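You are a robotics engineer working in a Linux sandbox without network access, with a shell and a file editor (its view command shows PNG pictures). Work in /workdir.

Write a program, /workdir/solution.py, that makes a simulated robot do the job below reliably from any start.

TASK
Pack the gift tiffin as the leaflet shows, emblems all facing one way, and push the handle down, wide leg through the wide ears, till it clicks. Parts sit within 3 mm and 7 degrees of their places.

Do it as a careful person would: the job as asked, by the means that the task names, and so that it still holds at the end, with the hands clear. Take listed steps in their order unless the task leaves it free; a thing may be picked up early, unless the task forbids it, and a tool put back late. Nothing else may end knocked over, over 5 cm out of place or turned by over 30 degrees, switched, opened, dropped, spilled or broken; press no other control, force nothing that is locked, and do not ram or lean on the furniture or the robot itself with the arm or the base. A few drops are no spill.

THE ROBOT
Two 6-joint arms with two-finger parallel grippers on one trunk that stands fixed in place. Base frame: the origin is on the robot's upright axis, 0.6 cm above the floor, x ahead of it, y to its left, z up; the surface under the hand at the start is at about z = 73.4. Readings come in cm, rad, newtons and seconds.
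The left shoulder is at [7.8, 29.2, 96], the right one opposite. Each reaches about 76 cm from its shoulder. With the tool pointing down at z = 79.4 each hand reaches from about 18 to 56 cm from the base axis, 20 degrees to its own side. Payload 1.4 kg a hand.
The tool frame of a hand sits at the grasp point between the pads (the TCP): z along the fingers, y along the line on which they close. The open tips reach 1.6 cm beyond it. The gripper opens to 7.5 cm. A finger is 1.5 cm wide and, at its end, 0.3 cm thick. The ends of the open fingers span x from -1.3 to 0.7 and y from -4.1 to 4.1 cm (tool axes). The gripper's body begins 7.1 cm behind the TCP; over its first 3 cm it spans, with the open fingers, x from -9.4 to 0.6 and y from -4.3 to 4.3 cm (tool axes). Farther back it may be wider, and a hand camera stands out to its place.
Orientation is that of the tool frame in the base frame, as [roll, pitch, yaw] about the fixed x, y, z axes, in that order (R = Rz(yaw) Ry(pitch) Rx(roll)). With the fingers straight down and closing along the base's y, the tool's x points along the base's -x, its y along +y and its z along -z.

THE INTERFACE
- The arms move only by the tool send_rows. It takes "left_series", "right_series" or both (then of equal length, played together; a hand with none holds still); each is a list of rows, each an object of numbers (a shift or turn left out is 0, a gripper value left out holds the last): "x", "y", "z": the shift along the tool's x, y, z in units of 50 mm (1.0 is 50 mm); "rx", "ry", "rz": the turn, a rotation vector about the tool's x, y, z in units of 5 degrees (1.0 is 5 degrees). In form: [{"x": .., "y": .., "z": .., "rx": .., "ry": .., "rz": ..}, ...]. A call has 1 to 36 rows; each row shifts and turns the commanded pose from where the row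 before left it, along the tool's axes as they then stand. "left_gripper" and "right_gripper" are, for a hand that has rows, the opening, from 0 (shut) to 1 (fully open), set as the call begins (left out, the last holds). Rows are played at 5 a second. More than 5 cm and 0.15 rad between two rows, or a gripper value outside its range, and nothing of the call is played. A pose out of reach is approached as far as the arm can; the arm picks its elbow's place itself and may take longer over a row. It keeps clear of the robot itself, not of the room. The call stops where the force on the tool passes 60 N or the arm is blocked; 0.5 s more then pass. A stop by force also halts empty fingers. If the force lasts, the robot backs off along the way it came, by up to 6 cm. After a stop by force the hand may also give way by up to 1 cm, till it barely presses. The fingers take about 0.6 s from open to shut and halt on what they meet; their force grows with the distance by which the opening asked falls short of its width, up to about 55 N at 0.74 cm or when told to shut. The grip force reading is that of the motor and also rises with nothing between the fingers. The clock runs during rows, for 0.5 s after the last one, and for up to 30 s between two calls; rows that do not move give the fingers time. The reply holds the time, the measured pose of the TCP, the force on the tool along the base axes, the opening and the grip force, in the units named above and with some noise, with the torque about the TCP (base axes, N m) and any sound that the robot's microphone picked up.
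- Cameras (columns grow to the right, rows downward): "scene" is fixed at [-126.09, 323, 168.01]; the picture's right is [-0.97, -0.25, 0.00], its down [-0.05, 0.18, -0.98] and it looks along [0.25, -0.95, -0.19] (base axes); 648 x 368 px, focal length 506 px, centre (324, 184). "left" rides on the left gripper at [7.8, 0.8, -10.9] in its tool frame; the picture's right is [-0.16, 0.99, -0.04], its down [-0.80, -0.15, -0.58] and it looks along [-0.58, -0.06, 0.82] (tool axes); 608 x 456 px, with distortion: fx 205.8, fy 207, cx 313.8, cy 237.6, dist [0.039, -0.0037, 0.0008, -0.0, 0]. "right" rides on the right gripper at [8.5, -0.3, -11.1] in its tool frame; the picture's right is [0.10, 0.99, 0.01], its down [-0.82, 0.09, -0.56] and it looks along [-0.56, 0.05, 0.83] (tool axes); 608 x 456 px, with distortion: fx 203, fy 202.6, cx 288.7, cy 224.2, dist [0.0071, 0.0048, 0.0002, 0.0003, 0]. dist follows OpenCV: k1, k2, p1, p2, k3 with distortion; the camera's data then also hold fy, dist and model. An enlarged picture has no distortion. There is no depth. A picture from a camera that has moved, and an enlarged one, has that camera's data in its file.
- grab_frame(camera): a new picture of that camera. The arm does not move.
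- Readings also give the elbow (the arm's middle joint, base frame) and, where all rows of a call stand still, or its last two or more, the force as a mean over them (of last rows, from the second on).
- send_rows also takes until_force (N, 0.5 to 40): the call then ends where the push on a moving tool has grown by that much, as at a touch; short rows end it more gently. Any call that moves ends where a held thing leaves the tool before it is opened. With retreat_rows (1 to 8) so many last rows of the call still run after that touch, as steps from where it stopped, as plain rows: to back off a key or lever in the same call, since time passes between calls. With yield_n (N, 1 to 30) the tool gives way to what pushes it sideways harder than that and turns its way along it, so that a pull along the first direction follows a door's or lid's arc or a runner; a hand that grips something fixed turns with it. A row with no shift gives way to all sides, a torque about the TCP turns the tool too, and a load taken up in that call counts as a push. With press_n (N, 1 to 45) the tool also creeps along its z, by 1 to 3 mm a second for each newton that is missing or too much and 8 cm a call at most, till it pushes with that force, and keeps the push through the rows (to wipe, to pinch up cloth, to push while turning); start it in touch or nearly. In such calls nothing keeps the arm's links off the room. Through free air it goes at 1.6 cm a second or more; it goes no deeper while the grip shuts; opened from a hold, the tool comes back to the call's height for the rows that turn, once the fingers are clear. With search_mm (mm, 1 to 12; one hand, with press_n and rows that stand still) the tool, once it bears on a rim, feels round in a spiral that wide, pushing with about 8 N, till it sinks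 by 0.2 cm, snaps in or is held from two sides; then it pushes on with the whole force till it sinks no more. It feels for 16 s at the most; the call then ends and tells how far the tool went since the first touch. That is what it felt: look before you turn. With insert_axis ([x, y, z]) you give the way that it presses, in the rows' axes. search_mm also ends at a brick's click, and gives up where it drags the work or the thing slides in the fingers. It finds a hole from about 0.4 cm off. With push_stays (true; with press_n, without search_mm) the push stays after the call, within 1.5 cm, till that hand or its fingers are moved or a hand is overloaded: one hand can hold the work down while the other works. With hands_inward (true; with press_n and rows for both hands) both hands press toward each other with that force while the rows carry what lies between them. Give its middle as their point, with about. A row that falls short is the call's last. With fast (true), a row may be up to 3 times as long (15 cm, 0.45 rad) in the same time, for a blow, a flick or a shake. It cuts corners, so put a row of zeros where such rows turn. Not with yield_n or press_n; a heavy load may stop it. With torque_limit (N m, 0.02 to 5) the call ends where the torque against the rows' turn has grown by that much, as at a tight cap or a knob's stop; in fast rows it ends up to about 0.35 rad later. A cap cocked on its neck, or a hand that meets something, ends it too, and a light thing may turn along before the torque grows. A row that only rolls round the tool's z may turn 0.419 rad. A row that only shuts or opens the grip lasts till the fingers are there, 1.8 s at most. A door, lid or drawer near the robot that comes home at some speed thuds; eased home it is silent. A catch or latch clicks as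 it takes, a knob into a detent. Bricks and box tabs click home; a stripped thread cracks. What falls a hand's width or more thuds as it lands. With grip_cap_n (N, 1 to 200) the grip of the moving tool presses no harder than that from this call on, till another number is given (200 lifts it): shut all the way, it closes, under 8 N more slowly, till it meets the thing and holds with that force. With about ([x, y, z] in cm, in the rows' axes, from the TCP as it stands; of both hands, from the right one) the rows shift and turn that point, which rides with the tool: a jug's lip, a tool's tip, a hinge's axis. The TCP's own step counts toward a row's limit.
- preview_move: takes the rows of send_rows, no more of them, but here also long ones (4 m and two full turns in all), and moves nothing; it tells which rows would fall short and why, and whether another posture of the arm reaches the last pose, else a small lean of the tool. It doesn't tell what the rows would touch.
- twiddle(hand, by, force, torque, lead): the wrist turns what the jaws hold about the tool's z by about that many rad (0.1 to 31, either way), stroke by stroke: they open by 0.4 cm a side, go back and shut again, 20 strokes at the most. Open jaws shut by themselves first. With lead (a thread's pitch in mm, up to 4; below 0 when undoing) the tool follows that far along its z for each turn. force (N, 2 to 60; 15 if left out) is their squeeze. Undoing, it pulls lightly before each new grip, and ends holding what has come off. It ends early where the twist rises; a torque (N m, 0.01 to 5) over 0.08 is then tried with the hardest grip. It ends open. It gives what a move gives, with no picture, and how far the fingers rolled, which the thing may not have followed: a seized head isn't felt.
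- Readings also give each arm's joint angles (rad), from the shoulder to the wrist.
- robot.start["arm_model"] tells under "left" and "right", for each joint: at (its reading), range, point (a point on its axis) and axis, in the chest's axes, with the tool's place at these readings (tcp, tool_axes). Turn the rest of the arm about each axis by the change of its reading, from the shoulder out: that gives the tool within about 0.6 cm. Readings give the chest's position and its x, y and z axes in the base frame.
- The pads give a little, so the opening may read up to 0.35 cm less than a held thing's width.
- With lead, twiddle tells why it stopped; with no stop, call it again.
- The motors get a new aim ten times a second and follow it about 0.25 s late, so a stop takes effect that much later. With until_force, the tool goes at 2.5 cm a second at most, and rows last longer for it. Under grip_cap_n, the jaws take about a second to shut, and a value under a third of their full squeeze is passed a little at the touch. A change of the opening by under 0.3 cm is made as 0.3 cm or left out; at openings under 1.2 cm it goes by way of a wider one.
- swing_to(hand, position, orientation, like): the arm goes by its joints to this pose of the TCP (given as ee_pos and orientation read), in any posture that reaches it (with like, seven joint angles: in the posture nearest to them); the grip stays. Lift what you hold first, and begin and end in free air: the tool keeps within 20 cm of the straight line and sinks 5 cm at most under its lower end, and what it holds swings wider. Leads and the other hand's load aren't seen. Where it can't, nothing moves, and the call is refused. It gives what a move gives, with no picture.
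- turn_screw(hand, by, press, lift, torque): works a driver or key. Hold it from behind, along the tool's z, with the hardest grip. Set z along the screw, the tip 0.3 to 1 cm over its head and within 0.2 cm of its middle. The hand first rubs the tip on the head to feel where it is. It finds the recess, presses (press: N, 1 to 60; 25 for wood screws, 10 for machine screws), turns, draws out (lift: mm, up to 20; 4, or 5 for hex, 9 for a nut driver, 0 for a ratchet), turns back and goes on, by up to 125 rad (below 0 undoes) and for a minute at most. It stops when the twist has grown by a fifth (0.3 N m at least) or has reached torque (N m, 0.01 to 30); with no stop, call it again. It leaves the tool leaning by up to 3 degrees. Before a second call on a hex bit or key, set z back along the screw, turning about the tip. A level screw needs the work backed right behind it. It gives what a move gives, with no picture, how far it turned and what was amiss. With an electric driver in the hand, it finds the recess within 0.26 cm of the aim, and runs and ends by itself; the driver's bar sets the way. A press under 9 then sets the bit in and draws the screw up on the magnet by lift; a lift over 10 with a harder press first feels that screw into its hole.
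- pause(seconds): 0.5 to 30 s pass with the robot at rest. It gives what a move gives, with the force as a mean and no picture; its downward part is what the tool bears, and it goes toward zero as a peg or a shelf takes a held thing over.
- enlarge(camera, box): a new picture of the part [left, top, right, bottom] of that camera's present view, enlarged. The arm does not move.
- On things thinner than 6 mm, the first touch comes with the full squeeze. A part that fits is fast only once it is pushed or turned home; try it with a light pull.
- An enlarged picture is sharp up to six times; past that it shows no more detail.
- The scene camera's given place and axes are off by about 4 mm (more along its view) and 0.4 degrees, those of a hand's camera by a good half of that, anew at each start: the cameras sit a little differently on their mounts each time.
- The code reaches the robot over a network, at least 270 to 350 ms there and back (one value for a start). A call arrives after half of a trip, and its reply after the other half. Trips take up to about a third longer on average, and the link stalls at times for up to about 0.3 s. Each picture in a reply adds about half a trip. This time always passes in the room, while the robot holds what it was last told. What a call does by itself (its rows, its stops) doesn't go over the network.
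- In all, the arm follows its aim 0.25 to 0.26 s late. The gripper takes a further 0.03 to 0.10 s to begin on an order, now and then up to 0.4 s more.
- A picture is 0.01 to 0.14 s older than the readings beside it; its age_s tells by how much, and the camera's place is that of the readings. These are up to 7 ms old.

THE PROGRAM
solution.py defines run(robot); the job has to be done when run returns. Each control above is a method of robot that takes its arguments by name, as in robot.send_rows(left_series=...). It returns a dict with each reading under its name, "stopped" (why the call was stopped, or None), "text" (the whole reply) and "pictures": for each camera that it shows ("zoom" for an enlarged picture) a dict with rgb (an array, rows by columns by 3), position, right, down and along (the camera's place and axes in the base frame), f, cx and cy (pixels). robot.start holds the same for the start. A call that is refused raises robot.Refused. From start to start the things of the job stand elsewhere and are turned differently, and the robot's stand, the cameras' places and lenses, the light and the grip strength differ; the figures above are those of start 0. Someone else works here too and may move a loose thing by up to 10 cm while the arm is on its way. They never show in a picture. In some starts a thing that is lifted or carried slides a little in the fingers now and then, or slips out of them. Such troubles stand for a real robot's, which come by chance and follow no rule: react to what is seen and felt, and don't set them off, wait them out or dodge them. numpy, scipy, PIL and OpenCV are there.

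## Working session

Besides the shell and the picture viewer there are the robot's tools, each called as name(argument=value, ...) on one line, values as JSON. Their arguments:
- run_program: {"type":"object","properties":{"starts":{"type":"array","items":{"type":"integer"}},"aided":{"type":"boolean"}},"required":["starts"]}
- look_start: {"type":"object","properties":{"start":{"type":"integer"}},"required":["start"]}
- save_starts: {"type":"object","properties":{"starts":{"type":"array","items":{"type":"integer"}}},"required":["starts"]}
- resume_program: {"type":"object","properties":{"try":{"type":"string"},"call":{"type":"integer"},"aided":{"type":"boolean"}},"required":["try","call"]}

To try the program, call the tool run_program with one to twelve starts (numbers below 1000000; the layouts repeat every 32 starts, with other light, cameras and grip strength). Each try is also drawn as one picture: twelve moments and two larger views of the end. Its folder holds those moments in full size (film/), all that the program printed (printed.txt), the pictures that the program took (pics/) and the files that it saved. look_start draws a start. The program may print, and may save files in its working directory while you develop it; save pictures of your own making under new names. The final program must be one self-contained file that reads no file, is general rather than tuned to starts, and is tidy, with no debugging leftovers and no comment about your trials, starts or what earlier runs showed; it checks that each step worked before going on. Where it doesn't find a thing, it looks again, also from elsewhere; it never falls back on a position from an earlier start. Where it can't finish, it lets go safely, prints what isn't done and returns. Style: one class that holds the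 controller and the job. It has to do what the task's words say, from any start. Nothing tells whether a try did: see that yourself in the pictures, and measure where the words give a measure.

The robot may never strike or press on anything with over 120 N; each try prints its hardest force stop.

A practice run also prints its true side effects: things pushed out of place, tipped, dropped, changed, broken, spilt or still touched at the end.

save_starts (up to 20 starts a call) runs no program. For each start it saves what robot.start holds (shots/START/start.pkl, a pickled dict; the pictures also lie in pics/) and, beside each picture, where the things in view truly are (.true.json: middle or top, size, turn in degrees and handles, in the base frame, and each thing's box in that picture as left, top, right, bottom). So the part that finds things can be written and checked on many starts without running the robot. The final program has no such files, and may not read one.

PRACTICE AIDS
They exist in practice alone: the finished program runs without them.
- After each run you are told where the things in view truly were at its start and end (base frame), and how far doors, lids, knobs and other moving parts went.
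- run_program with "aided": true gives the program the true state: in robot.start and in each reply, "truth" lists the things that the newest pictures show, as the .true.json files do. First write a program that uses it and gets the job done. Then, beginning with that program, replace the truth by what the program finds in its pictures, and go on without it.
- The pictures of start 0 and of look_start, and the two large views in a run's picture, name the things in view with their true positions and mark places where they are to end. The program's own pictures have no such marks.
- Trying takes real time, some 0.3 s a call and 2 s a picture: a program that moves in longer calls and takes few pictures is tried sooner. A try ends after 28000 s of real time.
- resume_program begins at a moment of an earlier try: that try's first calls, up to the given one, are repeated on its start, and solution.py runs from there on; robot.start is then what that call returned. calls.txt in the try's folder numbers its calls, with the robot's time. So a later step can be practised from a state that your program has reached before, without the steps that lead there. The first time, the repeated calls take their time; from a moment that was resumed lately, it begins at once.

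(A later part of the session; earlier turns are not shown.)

```bash
cd /workdir; cat src/g_job.py | sed -n 620,900p
```

```text
    def width(self, arm):
        return self.reading[arm.name + "_gripper_width"]

    def push_on(self, arm):
        return self.reading[arm.name + "_ft_force"][2]

    # ------------------------------------------------------------ Planning

    def effort(self, arm, tools, room, opening, rises=(0, CARRY)):
        """How awkward each tool pose is, there and lifted; over BLOCKED if it cannot be taken."""
        poses = shift(z=np.reshape(rises, (-1,) + (1,) * (tools.ndim - 2))) @ tools
        joints, slack = self.joints_for(arm, poses)
        slack = slack.min(axis=0)
        gap = np.zeros(slack.shape)
        balls = hand_balls(opening, arm.camera)
        gap[slack > 0.04] = clearance(room, balls, poses[:, slack > 0.04]).min(axis=0)
        cost = 0.1 / slack.clip(0.01) + 1.5 / gap.clip(0.1, 3) + 0.25 * (joints[0, ..., 4:]**2).sum(axis=-1)
        return np.where(gap > 0.5, cost, BLOCKED + 20 - 10 * gap - 100 * slack.clip(None, 0.04))

    def variety(self, size):
        """Costs that grow with the setbacks, so that what keeps failing is tried in other ways."""
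        return np.random.default_rng(self.setbacks).random(size) * np.clip(2 * self.setbacks - 2, 0, 8)

    def easiest(self, tools, costs, room, opening, rises):
        """The arm and the tool pose of least effort; the poses are given for each arm or for both."""
        tools = np.broadcast_to(tools, (2, *np.shape(tools)[-3:]))
        costs = costs + np.array([self.effort(arm, poses, room, opening, rises) + (arm is not self.busy)
                                  for arm, poses in zip(self.arms, tools)])
        costs += self.variety(costs.shape)
        side, way = np.unravel_index(costs.argmin(), costs.shape)
        return Record(cost=costs.min(), arm=self.arms[side], way=way, tool=tools[side, way])

    def grips(self, thing, final):
        """Grasps, their costs and the opening for a part; fewer if it is to go into a tin."""
        depth, opening, tilts = {"tin": (2.2, 3.4, [-10, 0, 10, 20, 32, 44, 54]),
                                 "tub": (1.5, FULL_OPENING, [0, 10, 20, 30, 38, 45, 51, 57]),
                                 "lid": (1.15, 4.2, [0, 10, 20, 30, 38, 45, 51]),
                                 "handle": (1.3, 4.5, [40, 50, 60, 70])}[thing.shape.kind]
        if final and thing.shape is TUB:
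            depth, tilts = (0.65, [14]) if thing is self.things[1] else (1.15, [12, 20, 28])
        return *grasps_of(thing.shape, self.scale, depth, tilts), opening

    def efforts(self, thing, pose, room, final, rises=(0, CARRY)):
        """The effort of holding a part at a pose, as [arm, way to hold it, turn about it]."""
        grasps, costs, opening = self.grips(thing, final)
        return np.array([self.effort(arm, pose @ grasps, room, opening, rises) + costs[:, None] / 2
                         for arm in self.arms])

    def plan(self, thing, goal, rooms, final, start=None):
        """The best arm and grasp to take a part to a goal, with the rooms at either end."""
        start = thing.pose if start is None else start
        rises = (0, 7, 13.5) if thing.shape is HANDLE else (0, 10 if thing is self.things[1] and final else CARRY)
        costs = (self.efforts(thing, start, rooms[0], final)
                 + self.efforts(thing, goal, rooms[1], final, rises).min(axis=2, keepdims=True))
        costs += self.variety(costs.shape)
        side, *way = np.unravel_index(costs.argmin(), costs.shape)
        grasps, _, opening = self.grips(thing, final)
        return Record(cost=costs.min(), arm=self.arms[side], grasp=grasps[tuple(way)], opening=opening, goal=goal, final=final)

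    def free_places(self, thing, middle, count):
        """Places on the table among the parts, with room round them and near a wanted middle."""
        points = np.transpose(grid(np.arange(26, 60, 1.0), np.arange(-35, 65, 1.0)))
        edge = ConvexHull([self.spots[spot].pose[:2, 3] for spot in self.footing]).equations
        points = points[(points @ edge[:, :2].T + edge[:, 2]).max(axis=1) < 0]
        posts = np.array(self.room([thing]).posts)
        gaps = (norm(points[:, None] - posts[:, :2], axis=2) - posts[:, 2]).min(axis=1)
        gaps -= abs(thing.shape.points[:, 0]).max() * self.scale
        costs = np.where(gaps > 1, norm(points - middle, axis=1) + 25 / gaps.clip(1, 6), np.inf)
        for _ in range(count):
            if np.isfinite(costs.min()):
                best = points[costs.argmin()]
                costs[norm(points - best, axis=1) < 3.5] = np.inf
                yield shift(*best, self.table)

    def plan_stopover(self, thing, goal, rooms):
        """A move to a free place from which the part can be taken anew, to go on to its goal."""
        if thing.shape is HANDLE:
            raise RuntimeError("no hand can bring the handle to the tiffin")
        options = []
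        yaws = np.arange(0, 360, 360 if thing.shape.turns is None else 45) * DEG
        middle = np.array([38, np.clip(thing.pose[1, 3], -15, 25)])
        for place in self.free_places(thing, middle, 20):
            for pose in place @ turn(Z, yaws):
                option = self.plan(thing, pose, (rooms[0], rooms[0]), False)
                if option.cost < BLOCKED:
                    option.cost += self.plan(thing, goal, rooms, True, pose).cost
                options += [option] if option.cost < BLOCKED else []
            if len(options) >= 8:
                break
        if not options:
            raise RuntimeError(f"no hand can bring the {thing.name} to its place")
        return min(options, key=lambda option: option.cost)

    def plan_press(self, thing, pose, room):
        """The best arm and tool pose to push the lid or the handle down, with the wrist above it."""
        if thing.shape is HANDLE:
            height, headings, rolls = BAR * self.scale - 0.9, [0, 180], np.arange(-15, 16, 3)
        else:
            height, headings, rolls = LID.height * self.scale, np.arange(0, 360, 15), [0]
        heading, tilt, roll = np.radians(grid(headings, np.arange(10, 29, 3), rolls))
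        tools = (levelled(pose) @ shift(z=height) @ turn(X, roll) @ pointing(heading, tilt)
                 @ shift(-0.4 * (thing.shape is LID), 0, -TIP))
        levers = np.array([overhangs(hand, solve_joints(hand, tools)[0]) for hand in SHOULDERS])
        return self.easiest(tools, (levers[..., 3:]**2).sum(axis=-1) / 2, room, 4.6, (-1, 3.5))

    def plan_view(self, point, slant):
        """The best arm and tool pose to see a point past the fingers, that far from straight down."""
        heading, tilt, distance = grid(np.arange(-90, 91, 30) * DEG, np.arange(-15, 45, 5) * DEG, [17, 20, 23, 26])
        sight = np.outer(distance, [-np.sin(17 * DEG), 0, np.cos(17 * DEG)])
        tools = [shift(*point) @ pointing(bearing(SHOULDERS[arm.name], point) + heading, tilt)
                 @ shift(*-(arm.camera[:3, 3] + sight).T) for arm in self.arms]
        costs = ((tilt + 17 * DEG - slant) / (8 * DEG))**2
        return self.easiest(tools, costs, self.room(), FULL_OPENING, (0, -1))

    def site_cost(self, site):
        """How awkward the whole job is with the deep tin standing at a site."""
        total, base, posts = 0.0, site, self.posts_of(DEEP_TIN, site)
        for index, thing in enumerate(self.things[1:], 2):
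            seat = base @ shift(z=thing.level * self.scale)
            rooms = self.room(self.things[:index], posts), self.room(self.things[:index])
            cost = self.plan(thing, seat, rooms, True).cost
            if thing.shape is HANDLE:
                cost += self.plan_press(thing, seat, rooms[1]).cost
            elif cost > 12:
                cost = min(cost, 8 + self.efforts(thing, thing.pose, rooms[0], False).min()
                           + self.efforts(thing, seat, rooms[1], True).min())
            total += min(cost, BLOCKED)
            posts = posts + self.posts_of(thing.shape, seat)
            base = seat if thing.shape.kind == "tin" else base
        return total

    def choose_site(self):
        """Where and how turned the deep tin is best set, for both arms and for the handle."""
        deep, handle = self.things[0], self.things[-1]
        options = [(self.site_cost(levelled(deep.pose)), levelled(deep.pose))]
        empty, full = self.room(self.things), self.room([deep])
        rise = shift(z=sum(thing.level for thing in self.things if thing.shape.turns is not None) * self.scale)
        for place in self.free_places(deep, np.array([34, 0]), 12):
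            yaws = [bearing(base, place[:3, 3]) + angle * DEG for base in SHOULDERS.values()
                    for angle in (90, -90, 60, -60, 120, -120)]
            for site in place @ turn(Z, yaws):
                if self.plan(handle, rise @ site, (empty, empty), True).cost < BLOCKED:
                    move = min(self.plan(deep, site, (full, full), True).cost, 15)
                    options.append((self.site_cost(site) + move, site))
        return min(options, key=lambda option: option[0])[1]

    # ------------------------------------------------------------ Handling

    def seat_of(self, thing):
        """Where a part belongs: on the top tin, but nearer to the line of the tins below."""
        return displaced(levelled(self.base.pose), -self.drift) @ shift(z=thing.level * self.scale)

    def is_over_stack(self, pose):
        return self.base is not None and norm((pose - self.base.pose)[:2, 3]) < 4

    def is_seated(self, thing):
        """Whether a part sits centred, fully down and, if it has ears, in line with the top tin."""
        miss = difference(thing.pose, self.seat_of(thing))
        twist = 0.0 if thing.shape.turns is None else abs(miss[5])
        if thing.shape is TUB:
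            return norm(miss[:2]) < min((0.19 if thing is self.things[1] else 0.15) + 0.02 * thing.corrections, 0.28)
        if thing.shape is HANDLE:
            return norm(miss[:2]) < 1.2 and miss[2] < 0.7 and twist < 12 * DEG
        return norm(miss[:2]) < 1.5 and miss[2] < 0.6 and lean_of(thing.pose) < 2.6 * DEG and twist < 2.5 * DEG

    def bring(self, thing, goal):
        """Moves a part to its goal, or to a stopover from which it can be taken better."""
        stack = self.packed if self.is_over_stack(thing.pose) else []
        rooms = self.room([thing, *stack]), self.room([thing, *self.packed])
        plan = self.plan(thing, goal, rooms, True)
        if plan.cost > BLOCKED:
            plan = self.plan_stopover(thing, goal, rooms)
        self.pick(thing, plan, rooms[0])
        self.deliver(plan.arm)

    def pick(self, thing, plan, room):
        arm = plan.arm

        def hover(distance):
            upright = thing.rest not in (None, STAND_FLOOR)
            grasp = (levelled(thing.pose) if upright else thing.pose) @ plan.grasp
            return grasp @ shift(z=-distance) if thing.shape is HANDLE else shift(z=distance) @ grasp

        self.travel(arm, hover(CARRY), opening=plan.opening)
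        self.look(arm, thing, reach=2.5)
        moved = norm(difference(hover(CARRY), arm.way_out) * [1, 1, 1, 6, 6, 6])
        if moved > 3 or self.effort(arm, hover(0)[None], room, plan.opening)[0] > BLOCKED:
            raise RuntimeError(f"the {thing.name} stands otherwise than planned for")
        self.step(arm, hover(3.2), 0.8)
        self.look(arm, thing)
        self.settle(arm, hover(2.4), 0.15, tries=4)
        arm.way_out = hover(CARRY)
        self.step(arm, hover(1.0))
        self.settle(arm, hover(0), 0.1, tries=3)
        self.grip(arm, thing)
        arm.plan, arm.way_out = plan, shift(z=CARRY) @ self.aim(arm)
        self.lower(arm, self.aim(arm), (1.5, 3.5, CARRY) if thing.shape is HANDLE else (2, CARRY))
        self.look(arm)

    def grip(self, arm, thing):
        opening, thing.spot = arm.opening, None
        self.send(arm, [], rest=5, opening=0.0, grip_cap_n=20 if thing.shape is TUB else 200)
        if self.width(arm) < LEAST_WIDTH[thing.shape.kind]:
            self.send(arm, [], opening=opening)
            thing.lost = True
            raise RuntimeError(f"the fingers missed the {thing.name}")
        arm.load, arm.hold, arm.loose, arm.tries = thing, inv(self.tool(arm)) @ thing.pose, False, 0
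        arm.origin, thing.rest = levelled(thing.pose), None

    def release_opening(self, arm):
        if arm.load.shape is TUB:
            return 5.49 * self.scale + (0.3 if arm.load is self.things[1] else 0.6)
        return self.width(arm) + (0.9 if arm.load.shape is HANDLE else 1.2)

    def let_go(self, arm):
        opening, arm.load = self.release_opening(arm), None
        self.send(arm, [], rest=3, opening=opening)

    def deliver(self, arm):
        """Takes the load where it is meant to go, or back to the table where that is not safe."""
        arm.tries += 1
        if arm.tries > 3 or arm.loose or self.missing:
            self.set_aside(arm)
        elif not arm.plan.final or self.base is None:
            self.put_down(arm, arm.plan.goal)
        elif arm.load.shape is HANDLE:
            self.thread(arm)
        else:
            self.stack(arm)

    def best_turn(self, arm, places, room):
        """Of the poses given for the load, the one that suits the arm best; a round load may turn."""
        turns = turn(Z, np.arange(0, 360, 10 if arm.load.shape.turns is None else 360) * DEG)
        poses = (np.reshape(places, (-1, 1, 4, 4)) @ turns).reshape(-1, 4, 4)
        return poses[self.effort(arm, poses @ inv(arm.hold), room, self.width(arm) + 1).argmin()]

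    def set_aside(self, arm):
        """Puts the load back where it stood if it is still above there, or else at a free place."""
        thing, places = arm.load, arm.origin
        if thing.shape is HANDLE:
            places = levelled(self.spots[self.stand].pose)
        elif self.is_over_stack(arm.origin) or norm((thing.pose - arm.origin)[:2, 3]) > 3:
            places = [place @ turn(Z, np.arange(0, 360, 30) * DEG)
                      for place in self.free_places(thing, thing.pose[:2, 3], 5)]
        self.put_down(arm, places)

    def set_down_here(self, arm):
        """Lowers the load till it bears on something, and lets go."""
        arm.way_out = self.aim(arm)
        self.lower(arm, self.aim(arm), -np.arange(0.5, 35, 0.5), 6)
        self.let_go(arm)
        self.withdraw(arm)

    def put_down(self, arm, places):
        """Sets the load on the table, or the handle in its stand."""
        thing = arm.load
        place = self.best_turn(arm, places, self.room([thing]))
        self.travel(arm, shift(z=CARRY + 3 * (arm.loose and thing.shape is not HANDLE)) @ place @ inv(arm.hold))
        self.attempt(self.look, arm)
        rest, mouth = (STAND_FLOOR, STAND_TOP - 0.3) if thing.shape is HANDLE else (0.0, 1.5)
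        goal = shift(z=self.table + rest * self.scale - place[2, 3]) @ place @ inv(arm.hold)
        if arm.loose:
            self.lower(arm, goal, np.arange(CARRY + 1, 0, -0.5), 6)
        else:
            self.settle(arm, shift(z=mouth) @ goal, 0.15, tries=5)
            self.lower(arm, goal, [*np.arange(0.4, mouth - 0.5, 0.9)[::-1], -0.1], 7)
        if thing.shape is HANDLE and self.miss(arm, goal)[2] < -1.5 and arm.tries < 8:
            raise RuntimeError("the handle misses its stand")
        self.let_go(arm)
        thing.pose, thing.rest = goal @ arm.hold, rest
        self.withdraw(arm)
        self.look(arm, thing)

    def stack(self, arm):
        """Sets the load in or on the top tin, as low as the fingers can go."""
        thing, base = arm.load, self.base
        seat = self.seat_of(thing)
        spin = inv(seat) @ self.best_turn(arm, seat, self.room([thing, *self.packed]))

        def goal(height=0.0):
            return shift(z=height) @ self.seat_of(thing) @ spin @ inv(arm.hold)
```

```bash
cd /workdir; cat src/g_job.py | sed -n 900,1140p
```

```text
            return shift(z=height) @ self.seat_of(thing) @ spin @ inv(arm.hold)

        def lowest():
            stop = finger_stop(inv(base.pose) @ goal(), self.release_opening(arm), base.shape, self.scale)
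            return max(stop + 0.1, 0.55 if thing is self.things[2] else 0.4)

        mouth = (base.shape.height - thing.level) * self.scale
        self.travel(arm, goal(mouth + 4))
        self.look(arm, base)
        self.settle(arm, goal(mouth + 2), 0.25, twist=0.012)
        self.look(arm, base, reach=0.8)
        arm.way_out = goal(max(mouth + 2, CARRY))
        if thing.shape is TUB:
            self.lower(arm, goal(), np.arange(lowest() + 0.7, mouth + 1.5, 1.5)[::-1])
            self.look(arm, base, reach=0.8)
            self.centre(arm, lowest())
        else:
            self.settle(arm, goal(mouth + 0.4), 0.08, tries=7, twist=0.012)
            self.lower(arm, goal(), [0.35] if thing.shape is LID else [0.35, -0.03])
        self.let_go(arm)
        thing.pose, base.spot = goal() @ arm.hold, None
        self.step(arm, shift(z=1.5) @ self.aim(arm), 0)
        self.withdraw(arm)
        if thing.shape is not TUB:
            self.look(arm, thing)

    def centre(self, arm, height):
        """Brings a held tub to a height above its seat, looking again after each correction."""
        for attempt in range(3):
            offset = (shift(z=height) @ self.seat_of(arm.load) - self.aim(arm) @ arm.hold)[:3, 3]
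            goal = shift(*offset) @ self.aim(arm)
            if attempt and norm(self.miss(arm, goal)[:2]) < 0.07:
                return
            self.settle(arm, goal, 0.05, tries=8, twist=1)
            self.measure_base(arm)

    def reach_in(self, plan, outward, opening):
        """Brings the empty fingers to a planned pose in the top tin, along a line, checking by eye."""
        arm, base = plan.arm, self.base
        relative = shift(*-base.pose[:3, 3]) @ plan.tool

        def goal(distance):
            return shift(*base.pose[:3, 3] + distance * outward) @ relative

        if plan.cost > BLOCKED:
            raise RuntimeError(f"no hand gets at the tub in the {base.name}")
        self.travel(arm, goal(7), opening=opening)
        self.look(arm, base)
        self.settle(arm, goal(3.5), 0.12, tries=4)
        self.look(arm, base, reach=0.8)
        arm.way_out, base.spot = goal(7), None
        self.settle(arm, goal(1.5), 0.1, tries=4)
        self.step(arm, goal(0.6))
        self.settle(arm, goal(0), 0.08, tries=3)

    def slide(self, tub):
        """Takes a tub between the fingers where it stands, and slides it to the middle of its tin."""
        offset, opening = (self.seat_of(tub) - tub.pose)[:3, 3], 5.49 * self.scale + 0.7
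        inward = shift(*offset * max(0, 1 - 0.8 / norm(offset)))
        tools = (inward @ tub.pose @ self.grips(tub, True)[0]).reshape(-1, 4, 4)
        stops = np.array([finger_stop(inv(self.base.pose) @ tool, opening, self.base.shape, self.scale)
                          for tool in tools])
        plan = self.easiest(shift(z=stops.clip(0, 0.7)) @ tools, 10 * (stops + 0.5).clip(0),
                            self.room([tub, *self.packed]), opening, (0, 7))
        self.reach_in(plan, np.array([0, 0, 1]), opening)
        arm = plan.arm
        self.grip(arm, tub)
        arm.plan, arm.way_out = Record(final=True), shift(z=CARRY) @ self.aim(arm)
        self.measure_base(arm)
        hold = inv(self.tool(arm)) @ shift(*-offset) @ self.seat_of(tub)
        arm.hold = shift(y=-apply(hold, TUB.middle)[0, 1]) @ hold
        self.step(arm, shift(z=0.8) @ self.aim(arm))
        self.centre(arm, 0.55)
        self.let_go(arm)
        self.withdraw(arm)

    def nudge(self, tub):
        """Pushes a tub that is too deep to be gripped to the middle, with the shut fingers' side."""
        offset, lean = (self.seat_of(tub) - tub.pose)[:3, 3], 22 * DEG
        aside, heading = np.radians(grid(np.arange(-45, 46, 15), [90, -90]))
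        edges = (tub.pose @ turn(Z, bearing(offset, np.zeros(3)) + aside)
                 @ shift(TUB.ring[0] * self.scale + 0.75, 0, TUB.height * self.scale - 0.6) @ turn(Y, -lean))
        tools = edges @ pointing(heading, 16 * DEG) @ shift(z=-TIP)
        plan = self.easiest(tools, 25 * aside**2, self.room([tub, *self.packed]), 0.0, (0, 7))
        self.reach_in(plan, edges[plan.way, :3, 2], 0.0)
        start = self.aim(plan.arm)
        self.nudge_slack += np.clip(0.6 * offset @ self.nudge_way, -0.15, 0.15)
        self.nudge_way = unit(offset)
        self.creep(plan.arm, offset + self.nudge_slack * self.nudge_way)
        self.creep(plan.arm, (start - self.aim(plan.arm))[:3, 3])
        self.withdraw(plan.arm)

    # ------------------------------------------------------------ The handle

    def thread(self, arm):
        """Feeds the handle's legs down through the ears, into the deep tin's sockets."""
        handle, base = arm.load, self.base

        def goal(height):
            return shift(z=height) @ self.seat_of(handle) @ inv(arm.hold)

        self.clicked = False
        mouth = (FLAT_TIN.height - 0.525 - handle.level) * self.scale
        self.travel(arm, goal(mouth + 3.2))
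        self.look(arm, base)
        self.settle(arm, goal(mouth + 1.3), 0.15, twist=0.01)
        self.look(arm, base, reach=0.6)
        self.settle(arm, goal(mouth + 0.4), 0.08, tries=7, twist=0.012)
        arm.way_out, base.spot = goal(mouth + 2), None
        self.lower(arm, goal(0), [mouth - 0.3, *np.linspace(mouth - 1, 0, 12), -0.2], 7, gain=0.4)
        if self.miss(arm, goal(0))[2] < -0.8:
            raise RuntimeError("the handle's legs catch on the way down")
        self.let_go(arm)
        arm.way_out = self.aim(arm) @ shift(z=-5)
        for distance in (0.3, 0.5, 0.7, 1.0):
            self.step(arm, self.aim(arm) @ shift(z=-distance))
        self.withdraw(arm)
        self.look(arm, handle)

    def press(self, thing, force):
        """Pushes a part straight down, a few newtons more at a time, up to a force or a click.

        The lid is pushed with the shut fingers' tips; the handle is gripped, which also rights it.
        """
        plan = self.plan_press(thing, self.seat_of(thing), self.room([thing, *self.packed]))
        arm, guide = plan.arm, self.base if thing.shape is HANDLE else thing
        relative = shift(*-self.seat_of(thing)[:3, 3]) @ plan.tool
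        self.travel(arm, shift(z=3.5) @ plan.tool, opening=4.6)
        self.look(arm, guide)
        place = self.seat_of(thing) if thing.shape is HANDLE else thing.pose
        tool = shift(*place[:3, 3]) @ relative
        arm.way_out, self.base.spot = shift(z=3.5) @ tool, None
        self.settle(arm, shift(z=2.5) @ tool, 0.15, tries=4)
        if thing.shape is LID:
            self.send(arm, [], rest=4, opening=0.0)
        self.settle(arm, shift(z=0.7) @ tool, 0.08)
        self.lower(arm, tool, (0.3, 0.0))
        self.send(arm, [], rest=5, opening=0.0, grip_cap_n=200)
        levers = overhangs(arm.name, solve_joints(arm.name, tool)[0])
        for push in np.arange(4, force + 25, 4):
            if self.clicked or self.push_on(arm) > force:
                break
            self.send(arm, [arm.wanted + arm.lead + JOINT_YIELD * levers * push])
        self.send(arm, np.linspace(arm.command, arm.wanted + arm.lead, 6)[1:])
        self.send(arm, [], rest=4, opening=4.6 if thing.shape is HANDLE else 0.0)
        self.withdraw(arm)

    # ------------------------------------------------------------ The whole job

    def advance(self, thing):
        """Does the next thing that there is to do for a part."""
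        if self.surveyed and self.missing:
            self.search(self.busy)
        if self.busy.load:
            self.deliver(self.busy)
            return
        if thing.lost and self.base and not self.base.lost:
            self.inspect(thing)
        self.survey()
        if self.base is None:
            if self.site is None:
                if thing.lead < 25:
                    self.look(self.face(apply(thing.pose, DEEP_TIN.middle)[0], 30 * DEG), thing, reach=2.5)
                self.site = self.choose_site()
            thing.packed = norm(difference(thing.pose, self.site) * [1, 1, 0, 0, 0, 8]) < 1.5
            if not thing.packed:
                self.bring(thing, self.site)
        elif not self.is_over_stack(thing.pose):
            self.bring(thing, self.seat_of(thing))
        else:
            if thing.spot is None:
                self.inspect(thing)
            if not thing.lost:
                self.finish(thing)

    def finish(self, thing):
        """Accepts a part on the stack, or else corrects it."""
        base = self.base
        if self.is_seated(thing):
            if thing.shape is HANDLE:
                self.press(thing, 50)
                if not self.clicked:
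                    raise RuntimeError("the handle did not click")
            elif thing.shape is LID:
                self.press(thing, 35)
                base.shape = CLOSED_TIN
            elif thing.shape is FLAT_TIN:
                miss = difference(thing.pose, self.seat_of(thing)).clip(-0.17, 0.17)
                self.drift = miss * [0.5, 0.5, 0, 0, 0, 0.6]
            thing.packed, thing.rest, thing.spot = True, base.rest + thing.level, None
        elif thing.shape is TUB:
            thing.corrections += 1
            (self.nudge if thing is self.things[1] else self.slide)(thing)
        else:
            self.bring(thing, self.seat_of(thing))

    def recover(self):
        """After trouble: backs off, and notes whether the load is gone."""
        arm = self.busy
        self.setbacks += 1
        if arm.load:
            self.send(arm, [], rest=4)
            if self.width(arm) < LEAST_WIDTH[arm.load.shape.kind]:
                arm.load.lost, arm.load = True, None
        self.withdraw(arm)
        if self.base is None and arm.load is None:
            self.site = None

    def attempt(self, action, *arguments):
        try:
            action(*arguments)
            return True
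        except (RuntimeError, ValueError, cv2.error, self.robot.Refused) as trouble:
            print("Trouble:", trouble)
            return False

    def pack(self):
        for arm in self.arms:
            self.seat_camera(arm)
        for thing in self.things:
            self.setbacks = 0
            for _ in range(16):
                if not thing.packed and not self.attempt(self.advance, thing):
                    self.attempt(self.recover)
            if not thing.packed:
                break
        for release in (self.set_aside, self.set_aside, self.set_down_here):
            if self.busy.load and not self.attempt(release, self.busy):
                self.attempt(self.recover)
        for arm in self.arms:
            self.attempt(self.park, arm)
        left = [thing.name for thing in self.things if not thing.packed]
        print("Not done: " + ", ".join(left) if left else "The tiffin is packed.")


def run(robot):
    TiffinPacker(robot).pack()
```

```bash
cd /workdir; cat dev/harness.py; cat runs/037_start52/printed.txt | tail -20; grep -n -E "PRESS|push|SEATED|Trouble|TROUBLE" runs/037_start52/trace.txt | tail -80 | cut -c1-200
```

```text
# ================================================================ DEV HARNESS
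import pickle as _pk, time as _time, traceback as _tb, os as _os, sys as _sys
np.set_printoptions(precision=2, suppress=True, linewidth=200)
_KEY = {"deep tin": "deep", "first choco tub": "choco", "second choco tub": "choco", "yellow tin": "yellow", "cheese tub": "cheese",
        "red tin": "red", "jam tub": "jam", "lid": "lid", "handle": "handle"}
_H = Record(n=0, truth=[], clock=0.0, pic=0, job=None, fits=[], depth=0)


def _f(v, d=2):
    return "[" + " ".join(("%." + str(d) + "f") % x for x in np.ravel(v)) + "]"


def _say(*a):
    with open("trace.txt", "a") as f:
        print("%4d %4.0f" % (_H.n, _H.clock), " " * _H.depth, *a, file=f)


class _Proxy:
    def __init__(s, robot):
        s.r, s.start, s.Refused = robot, robot.start, robot.Refused
        s.f = open("log.pkl", "wb") if "offline" not in vars(robot) else None
        s.keep("start", {}, robot.start)

    def keep(s, name, k, r):
        if s.f:
            _pk.dump((name, k, r), s.f)
            s.f.flush()
        _H.clock = r.get("clock", _H.clock)
        if r.get("pictures"):
            _H.truth = r.get("truth") or []
            if isinstance(_H.truth, dict):
                _H.truth = _H.truth.get("things", [])

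    def __getattr__(s, name):
        def call(**k):
            _H.n += 1
            try:
                r = getattr(s.r, name)(**k)
            except s.Refused as e:
                s.keep(name, k, {"refused": str(e)})
                raise
            s.keep(name, k, r)
            for l in r.get("text", "").split("\n"):
                if "heard" in l or "out of reach" in l or "stopped" in l:
                    _say("!!", l[:200])
            return r
        return call


def _true(thing, pose):
    c = [t for t in _H.truth if _KEY[thing.name] in t["name"] and "stand" not in t["name"]]
    if not c:
        return ""
    h = thing.shape.height
    mid = apply(pose, [0, 0, h / 2 * _H.job.scale])[0]
    t = min(c, key=lambda t: norm(t["centre"] - mid))
    e = "" if thing.shape.turns is None else " dyaw %.1f" % ((yaw_of(pose) / DEG - t["yaw"] + 180) % 360 - 180)
    return "ERR" + _f(mid - t["centre"]) + e + (" tilt %s" % t["tilt"] if t.get("tilt") else "")


def _wrap(name, after=None, before=None, deep=0):
    if not hasattr(TiffinPacker, name):
        return
    old = getattr(TiffinPacker, name)

    def new(self, *a, **k):
        _H.job = self
        if before:
            before(self, *a, **k)
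        _H.depth += deep
        try:
            r = old(self, *a, **k)
        except Exception as e:
            if not hasattr(e, "said"):
                e.said = 1
                _say("RAISE in", name, e, "" if isinstance(e, RuntimeError) else _tb.format_exc())
            raise
        finally:
            _H.depth -= deep
        if after:
            after(self, r, *a, **k)
        return r
    setattr(TiffinPacker, name, new)


_fit_shape = fit_shape


def fit_shape(view, shape, guesses, reach, lean, above, halves=(0,), **k):
    fit = _fit_shape(view, shape, guesses, reach, lean, above, halves, **k)
    _H.fit = fit
    if halves:
        im = (255 * (view.rgb[:, :, ::-1] / max(np.percentile(view.rgb, 99), 100)).clip(0, 1) ** .7 * (.75 + .25 * view.clear[..., None])).astype(np.uint8)
        im = np.ascontiguousarray(im)
        e = outline(view, shape, fit.pose, above)
        z = view.focal / e.seen[:, 2].clip(3)
        o, s = nearest_edges(view, e, max(1.5, .04 * z.mean()))
        for u, g, c in zip(e.pixels, (s > 0) & (abs(o) < np.maximum(.06 * z, 1.4)), pixels_at(view.clear, e.pixels)):
            cv2.circle(im, tuple(int(x) for x in np.rint(u * 16).clip(-1e6, 1e6)), 20, (255, 128, 0) if not c else (0, 255, 0) if g else (0, 0, 255), -1, cv2.LINE_AA, 4)
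        _H.pic += 1
        cv2.imwrite("fit_%04d_%03d.jpg" % (_H.n, _H.pic), im[::-1, ::-1])
    return fit


def _ps(P):
    return _f(P[:3, 3]) + " y%.1f l%.1f" % (yaw_of(P) / DEG, lean_of(P) / DEG)


def _fs():
    f = _H.fit
    return "sup %.2f sh %.2f" % (f.support, f.shown) + (" lead %.0f" % (f.merit - f.rival.merit) if hasattr(f, "rival") else "")


def _save(self, *a, **k):
    d = {k: v for k, v in vars(self).items() if k != "robot"}
    for arm in self.arms:
        arm.lens.rgb = arm.lens.image = None
    shapes = {id(v): n for n, v in globals().items() if isinstance(v, Record) and n.isupper() and n[0] != "_"}
    with open("state_%04d.pkl" % _H.n, "wb") as f:
        p = _pk.Pickler(f)
        p.persistent_id = lambda o: shapes.get(id(o))
        p.dump(d)


_wrap("measure", lambda s, r, view, thing, *a, **k: _say("see" if r else "NOT", view.arm.name[0], thing.name, _fs(), *([
    "#%d" % thing.spot, _ps(thing.pose), "mf %.0f/%d s%.3f t%.2f" % (s.misfit, len(s.sightings), s.scale, s.table), _true(thing, thing.pose)] if r else [])))
_wrap("measure_load", lambda s, r, view, *a, **k: _say("load", view.arm.load.name, _fs(), _ps(view.arm.load.pose), "moved",
      _f(difference(view.arm.hold, _H.hold) / [1, 1, 1, DEG, DEG, DEG]), "w%.2f" % s.width(view.arm), _true(view.arm.load, view.arm.load.pose)),
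      lambda s, view, *a, **k: setattr(_H, "hold", view.arm.hold))
_wrap("settle", lambda s, r, arm, goal, *a, **k: _say("settled in", _H.n - _H.n0, _f(s.miss(arm, goal) / [1, 1, 1, DEG, DEG, DEG]), "F", _f(s.reading[arm.name + "_ft_force"], 0)),
      lambda s, *a, **k: setattr(_H, "n0", _H.n))
_wrap("step", lambda s, r, arm, goal, *a, **k: _say("   .", _f(s.miss(arm, goal) / [1, 1, 1, DEG, DEG, DEG]), "z%.1f" % goal[2, 3], "F", _f(s.reading[arm.name + "_ft_force"], 0), "w%.2f" % s.width(arm)))
_wrap("travel", lambda s, r, arm, goal, *a, **k: _say("went", arm.name[0], _f(goal[:3, 3], 1), "q", _f(arm.wanted), "miss", _f(s.miss(arm, goal) / [1, 1, 1, DEG, DEG, DEG], 1)))
_wrap("pick", None, lambda s, thing, plan, room: _say("PICK", thing.name, plan.arm.name, "cost %.1f tilt %.0f" % (plan.cost, 180 - lean_of(thing.pose @ plan.grasp) / DEG), "to", _ps(plan.goal)), 1)
_wrap("choose_site", lambda s, r: _say("SITE", _ps(r), "model", _f(s.model[:2], 3), *[_f(s.model[a.columns] * ([1e3] * 6 + [1e4] * 6 + [10] * 6 + [1e3] * 3), 0) for a in s.arms]))
def _rel(s, thing):
    t = [[t for t in _H.truth if _KEY[x.name] in t["name"] and "stand" not in t["name"]] for x in (thing, s.base)]
    if not all(t):
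        return ""
    a = min(t[0], key=lambda t: norm(t["centre"] - apply(thing.pose, [0, 0, thing.shape.height / 2])[0]))
    return "TRUE" + _f(np.subtract(a["centre"], t[1][0]["centre"])[:2], 1) + " dz%.1f y%.0f t%s" % (a["foot_top_z"][0] - t[1][0]["foot_top_z"][0] - thing.level * s.scale, a["yaw"] - t[1][0]["yaw"], a["tilt"])


_wrap("is_seated", lambda s, r, thing: _say("SEATED" if r else "UNSEATED", thing.name, _f(difference(thing.pose, s.seat_of(thing))[:3]), "yaw %.1f lean %.1f" % ((yaw_of(thing.pose) - yaw_of(s.base.pose)) / DEG, lean_of(thing.pose) / DEG), _rel(s, thing)))
_wrap("send", lambda s, r, arm, *a, **k: "press" in [f.name for f in _tb.extract_stack(limit=5)] and _say("push", _f(s.miss(arm, s.aim(arm)) / [1, 1, 1, DEG, DEG, DEG]), _f(s.reading[arm.name + "_ft_force"], 0)))


def _count(s):
    _H.troubles = getattr(_H, "troubles", 0) + 1
    if _H.troubles > MAX_TROUBLES:
        raise SystemExit


MAX_TROUBLES = 8
_wrap("recover", None, _count)
_wrap("advance", None, _save)
for _n in "search put_down stack thread press let_go recover inspect slide nudge set_aside".split():
    _wrap(_n, None, lambda s, *a, _n=_n, **k: _say(_n.upper()), 1)
for _n in "bring look route send follow advance".split():
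    _wrap(_n)
def _tints(s, r):
    _H.truth = [t for c in ("scene",) for t in s.robot.grab_frame(camera=c).get("truth", [])]
    _say("FOUND", *["%s%s%s" % (t.name[:3], _f(t.pose[:2, 3], 0), "" if t.shape.turns is None else "%.0f/%.0f" % (yaw_of(t.pose) / DEG, t.lead)) for t in s.things], "calls", _H.n, "mf %.0f/%d" % (s.misfit, len(s.sightings)))
    if SURVEY_ONLY:
        raise SystemExit


SURVEY_ONLY = False
_wrap("tell_apart", _tints)
_run = run
RESUME = None


def run(robot):
    proxy = _Proxy(robot)
    t = _time.process_time()
    try:
        if RESUME:
            job = TiffinPacker.__new__(TiffinPacker)
            u = _pk.Unpickler(__import__("io").BytesIO(__import__("zlib").decompress(__import__("base64").b64decode(RESUME[1]))))
            u.persistent_load = lambda n: globals()[n]
            vars(job).update(u.load(), robot=proxy)
            _H.n = RESUME[0]
            TiffinPacker.seat_camera = lambda s, arm: None
            job.pack()
        else:
            _run(proxy)
    except SystemExit:
        return
    except Exception:
        print("EXC", repr(_sys.exc_info()[1]), [(f.name, f.lineno) for f in _tb.extract_tb(_sys.exc_info()[2]) if f.name != "new"])
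    _say("END cpu %.0f" % (_time.process_time() - t))
Trouble: the deep tin is not where it was
Trouble: the handle did not click
Trouble: the handle did not click
Trouble: the handle did not click
Trouble: the handle stands otherwise than planned for
The tiffin is packed.
365: 304  635   push [0.11 -0.07 0.07 -0.03 -0.07 -0.06] [0 0 4]
366: 305  636   push [0.03 -0.07 0.18 -0.22 -0.20 -0.17] [-3 4 5]
367: 306  638   push [0.03 -0.03 0.42 -0.36 -0.30 -0.06] [-3 5 5]
368: 307  639   push [0.10 -0.05 0.50 -0.13 -0.13 -0.06] [2 -3 18]
369: 308  641   push [0.05 -0.10 0.59 -0.23 -0.28 -0.16] [-0 2 19]
370: 309  642   push [0.13 -0.19 0.76 -0.87 -0.65 -0.17] [0 1 24]
371: 310  644   push [0.15 -0.22 0.94 -1.21 -0.96 -0.16] [-1 1 25]
372: 311  645   push [0.11 -0.29 1.19 -1.57 -1.14 -0.17] [-2 2 26]
373: 312  646   push [0.16 -0.32 1.23 -1.52 -1.11 -0.17] [2 -2 34]
374: 313  648   push [0.11 -0.35 1.29 -1.62 -1.25 -0.28] [3 -4 39]
375: 314  650   push [-0.20 0.00 0.10 0.17 -0.07 -0.32] [-0 -0 -2]
376: 315  652   push [-0.20 0.00 0.09 0.17 -0.07 -0.32] [0 0 -3]
427: 361  742  SEATED handle [-0.14 0.30 -0.17] yaw 1.8 lean 0.5 TRUE[0.1 0.0] dz-0.2 y-1 t1
428: 361  742  PRESS
438: 369  760   push [-0.03 0.00 -0.11 0.37 -0.39 -0.31] [-3 -3 0]
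439: 370  762   push [-0.05 -0.02 -0.04 0.54 -0.51 -0.24] [-5 -5 3]
440: 371  763   push [0.02 0.01 0.02 0.43 -0.55 -0.35] [2 3 16]
441: 372  764   push [0.13 -0.04 0.08 0.54 -0.51 -0.58] [-2 -2 17]
442: 373  766   push [0.11 0.04 0.20 0.75 -0.79 -0.44] [-0 -1 23]
443: 374  767   push [0.17 0.10 0.38 1.16 -1.12 -0.50] [-1 -3 24]
444: 375  769   push [0.20 0.10 0.63 1.41 -1.32 -0.51] [-1 -0 26]
445: 376  770   push [0.55 0.28 0.77 1.86 -2.53 -0.88] [-1 -3 30]
446: 377  772   push [0.91 0.42 0.96 2.09 -3.38 -0.86] [-2 -2 32]
447: 378  773   push [1.02 0.53 1.14 2.29 -4.01 -0.67] [-1 -2 35]
448: 379  774   push [1.14 0.57 1.21 2.49 -4.24 -0.68] [0 -1 42]
449: 380  776   push [2.67 1.18 1.56 4.00 -8.33 -0.33] [-5 -2 33]
450: 381  777   push [2.79 1.22 1.60 4.13 -8.34 -0.34] [-2 1 39]
451: 382  779   push [2.78 1.23 1.67 4.24 -8.54 -0.27] [0 2 44]
452: 383  780   push [2.83 1.24 1.72 4.40 -8.66 -0.25] [-5 -4 44]
453: 384  782   push [2.88 1.29 1.78 4.54 -8.73 -0.15] [2 6 57]
454: 385  784   push [1.48 0.40 0.28 1.65 -4.41 -0.02] [0 1 0]
455: 386  786   push [0.37 -0.35 0.20 0.01 -1.61 -0.36] [4 5 0]
459: 387  788  SEATED handle [0.02 -0.08 -0.17] yaw 0.4 lean 0.5 TRUE[0.1 0.0] dz-0.2 y-1 t1
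460: 387  788  PRESS
470: 395  802   push [-0.05 0.04 0.10 0.14 -1.14 -0.29] [-4 -1 -0]
471: 396  803   push [-0.06 0.06 0.15 0.18 -1.25 -0.32] [-3 -1 2]
472: 397  805   push [0.01 0.05 0.23 0.33 -1.31 -0.41] [-3 -4 6]
473: 398  806   push [0.03 0.08 0.27 0.22 -1.35 -0.35] [-4 -3 12]
474: 399  808   push [0.06 0.11 0.34 0.27 -1.51 -0.33] [-3 -2 17]
475: 400  809   push [0.20 0.18 0.44 0.37 -1.76 -0.34] [-3 -1 23]
476: 401  810   push [0.55 0.37 0.62 0.92 -2.61 -0.25] [-2 -1 25]
477: 402  812   push [0.63 0.44 0.92 1.61 -3.36 -0.20] [-1 -0 27]
478: 403  813   push [1.02 0.59 1.07 1.86 -4.08 -0.22] [-1 1 31]
479: 404  815   push [1.24 0.69 1.16 1.77 -4.52 -0.08] [-0 2 36]
480: 405  816   push [1.26 0.70 1.24 2.40 -5.12 -0.10] [-4 -4 35]
481: 406  818   push [2.65 1.26 1.55 3.69 -8.64 -0.09] [-4 1 34]
482: 407  819   push [2.75 1.32 1.61 3.75 -8.85 -0.03] [1 4 42]
483: 408  821   push [2.74 1.34 1.69 3.88 -8.87 -0.04] [-4 1 45]
484: 409  822   push [2.74 1.36 1.75 3.97 -9.19 0.06] [-8 -4 48]
485: 410  823   push [2.76 1.38 1.79 4.10 -9.21 0.05] [-3 1 54]
486: 411  826   push [1.28 0.64 0.21 1.41 -4.34 0.28] [-1 0 -1]
487: 412  828   push [0.17 0.09 0.15 0.13 -1.26 -0.37] [4 6 2]
491: 413  830  SEATED handle [-1.01 -0.53 -0.15] yaw 0.5 lean 0.4 TRUE[-0.2 0.0] dz-0.2 y0 t4
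492: 413  830  PRESS
507: 426  852   push [0.12 -0.00 -0.15 0.06 -1.09 -0.59] [2 2 0]
508: 427  854   push [0.12 0.08 -0.08 -0.14 -1.05 -0.44] [3 4 9]
509: 428  855   push [0.14 0.06 0.02 0.01 -1.12 -0.58] [-4 -4 10]
510: 429  856   push [0.09 0.10 0.08 0.14 -1.30 -0.41] [1 2 18]
511: 430  858   push [0.15 0.08 0.16 0.18 -1.40 -0.44] [-1 -0 22]
512: 431  859   push [0.25 0.20 0.36 0.51 -1.63 -0.47] [0 -1 26]
513: 432  861   push [0.27 0.18 0.63 0.99 -2.10 -0.52] [-2 -1 24]
514: 433  862   push [0.79 0.48 0.80 1.63 -3.52 -0.62] [-1 -0 28]
515: 434  864   push [0.87 0.56 0.95 1.62 -3.82 -0.57] [-2 2 34]
516: 435  865   push [1.07 0.60 1.15 1.97 -4.27 -0.59] [-4 -3 32]
517: 436  866   push [2.49 1.20 1.59 3.42 -8.08 -0.32] [-5 -1 30]
518: 437  868   push [2.56 1.20 1.69 3.75 -8.31 -0.39] [-5 -2 34]
519: 438  869   push [2.68 1.26 1.74 3.76 -8.31 -0.39] [1 3 43]
520: 439  871   push [2.65 1.24 1.80 3.99 -8.46 -0.44] [-7 -4 42]
521: 440  872   push [2.67 1.28 1.86 4.20 -8.74 -0.40] [-6 -4 45]
522: 441  874   push [2.71 1.35 1.89 4.27 -8.78 -0.41] [2 7 58]
523: 442  876   push [1.23 0.64 0.09 1.37 -4.29 -0.02] [0 2 -0]
524: 443  878   push [0.16 0.02 -0.09 0.10 -1.18 -0.33] [5 6 2]
528: 444  880  UNSEATED handle [-2.65 -1.06 -0.15] yaw -0.8 lean 0.4 TRUE[-0.2 0.0] dz-0.3 y0 t5
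535: 447  887  SEATED handle [1.00 -0.20 -0.16] yaw -1.6 lean 1.8 TRUE[-0.1 0.0] dz-0.3 y0 t4
536: 447  887  PRESS
548: 457  907   push [-0.04 -0.08 -0.05 0.60 -0.53 -0.09] [5 6 3]
549: 458  908   push [-0.01 -0.07 0.06 0.64 -0.63 -0.18] [-0 0 5]
551: 459  910   push [0.00 0.02 0.09 0.75 -0.77 -0.05] [3 3 12]
552: 460  912   push [0.06 0.07 -0.07 0.55 -0.91 -0.05] [5 6 4]
553: 461  914   push [-0.03 0.02 -0.05 0.41 -0.85 -0.02] [-4 -4 -2]
```

```bash
cd /workdir/dev; cat tubtrack.py; cat track.py; export OMP_NUM_THREADS=1; python3 tubtrack.py "037_start52" | tail -40 | cut -c1-200
```

```text
from track import *
import glob,os
for d in sorted(glob.glob('/workdir/runs/'+sys.argv[1])):
    run=os.path.basename(d);S={}
    for n,(name,k,r) in enumerate(log(run)):
        T=r.get('truth') or []
        if isinstance(T,dict): T=T['things']
        if not r.get('pictures'): continue
        g=lambda w:[np.array(t['centre']) for t in T if w in t['name']]
        for w,tin in (('choco','deep'),('cheese','yellow'),('jam','red')):
            for c in g(w):
                for b in g(tin):
                    v=c-b
                    if np.hypot(*v[:2])<2 and v[2]<(1.5 if w=='choco' else .1):
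                        key=w+('1' if v[2]<0 else '2')*(w=='choco');s=S.setdefault(key,[])
                        if not s or np.hypot(*(v[:2]-s[-1][1]))>.15: s.append((n,v[:2]))
                        S[key+'_']=n,v[:2]
    print(run,*['%s:%s>%d(%.1f %.1f)'%(k,' '.join('%d(%.1f %.1f)'%(n,*v) for n,v in s),S[k+'_'][0],*S[k+'_'][1]) for k,s in S.items() if k[-1]!='_' and (len(s)>1 or np.hypot(*S[k+'_'][1])>.21)],sep='\n    ')
import sys,pickle,numpy as np
def log(run):
    f=open('/workdir/runs/%s/log.pkl'%run,'rb')
    while 1:
        try: yield pickle.load(f)
        except EOFError: return
if __name__=='__main__':
    last=None
    for n,(name,k,r) in enumerate(log(sys.argv[1])):
        T=r.get('truth') or []
        if isinstance(T,dict): T=T['things']
        if not r.get('pictures') or n<int(sys.argv[3]): continue
        s=[(t['name'][:4],t['centre'],t['yaw'],t['tilt']) for t in T if any(w in t['name'] for w in sys.argv[2].split(','))]
        s=' '.join('%s%s y%d t%s'%x for x in s)
        if s!=last: print(n,int(r.get('clock',0)),s)
        last=s
037_start52
    choco2:87(-0.2 -0.1) 101(0.0 0.0)>449(0.0 0.0)
    cheese:210(0.0 0.1) 415(-1.5 -0.6)>449(-1.5 -0.6)
    jam:270(0.1 0.1) 389(-0.5 -0.1) 415(-1.2 -0.4) 446(-1.5 -0.4)>449(-1.5 -0.4)
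```

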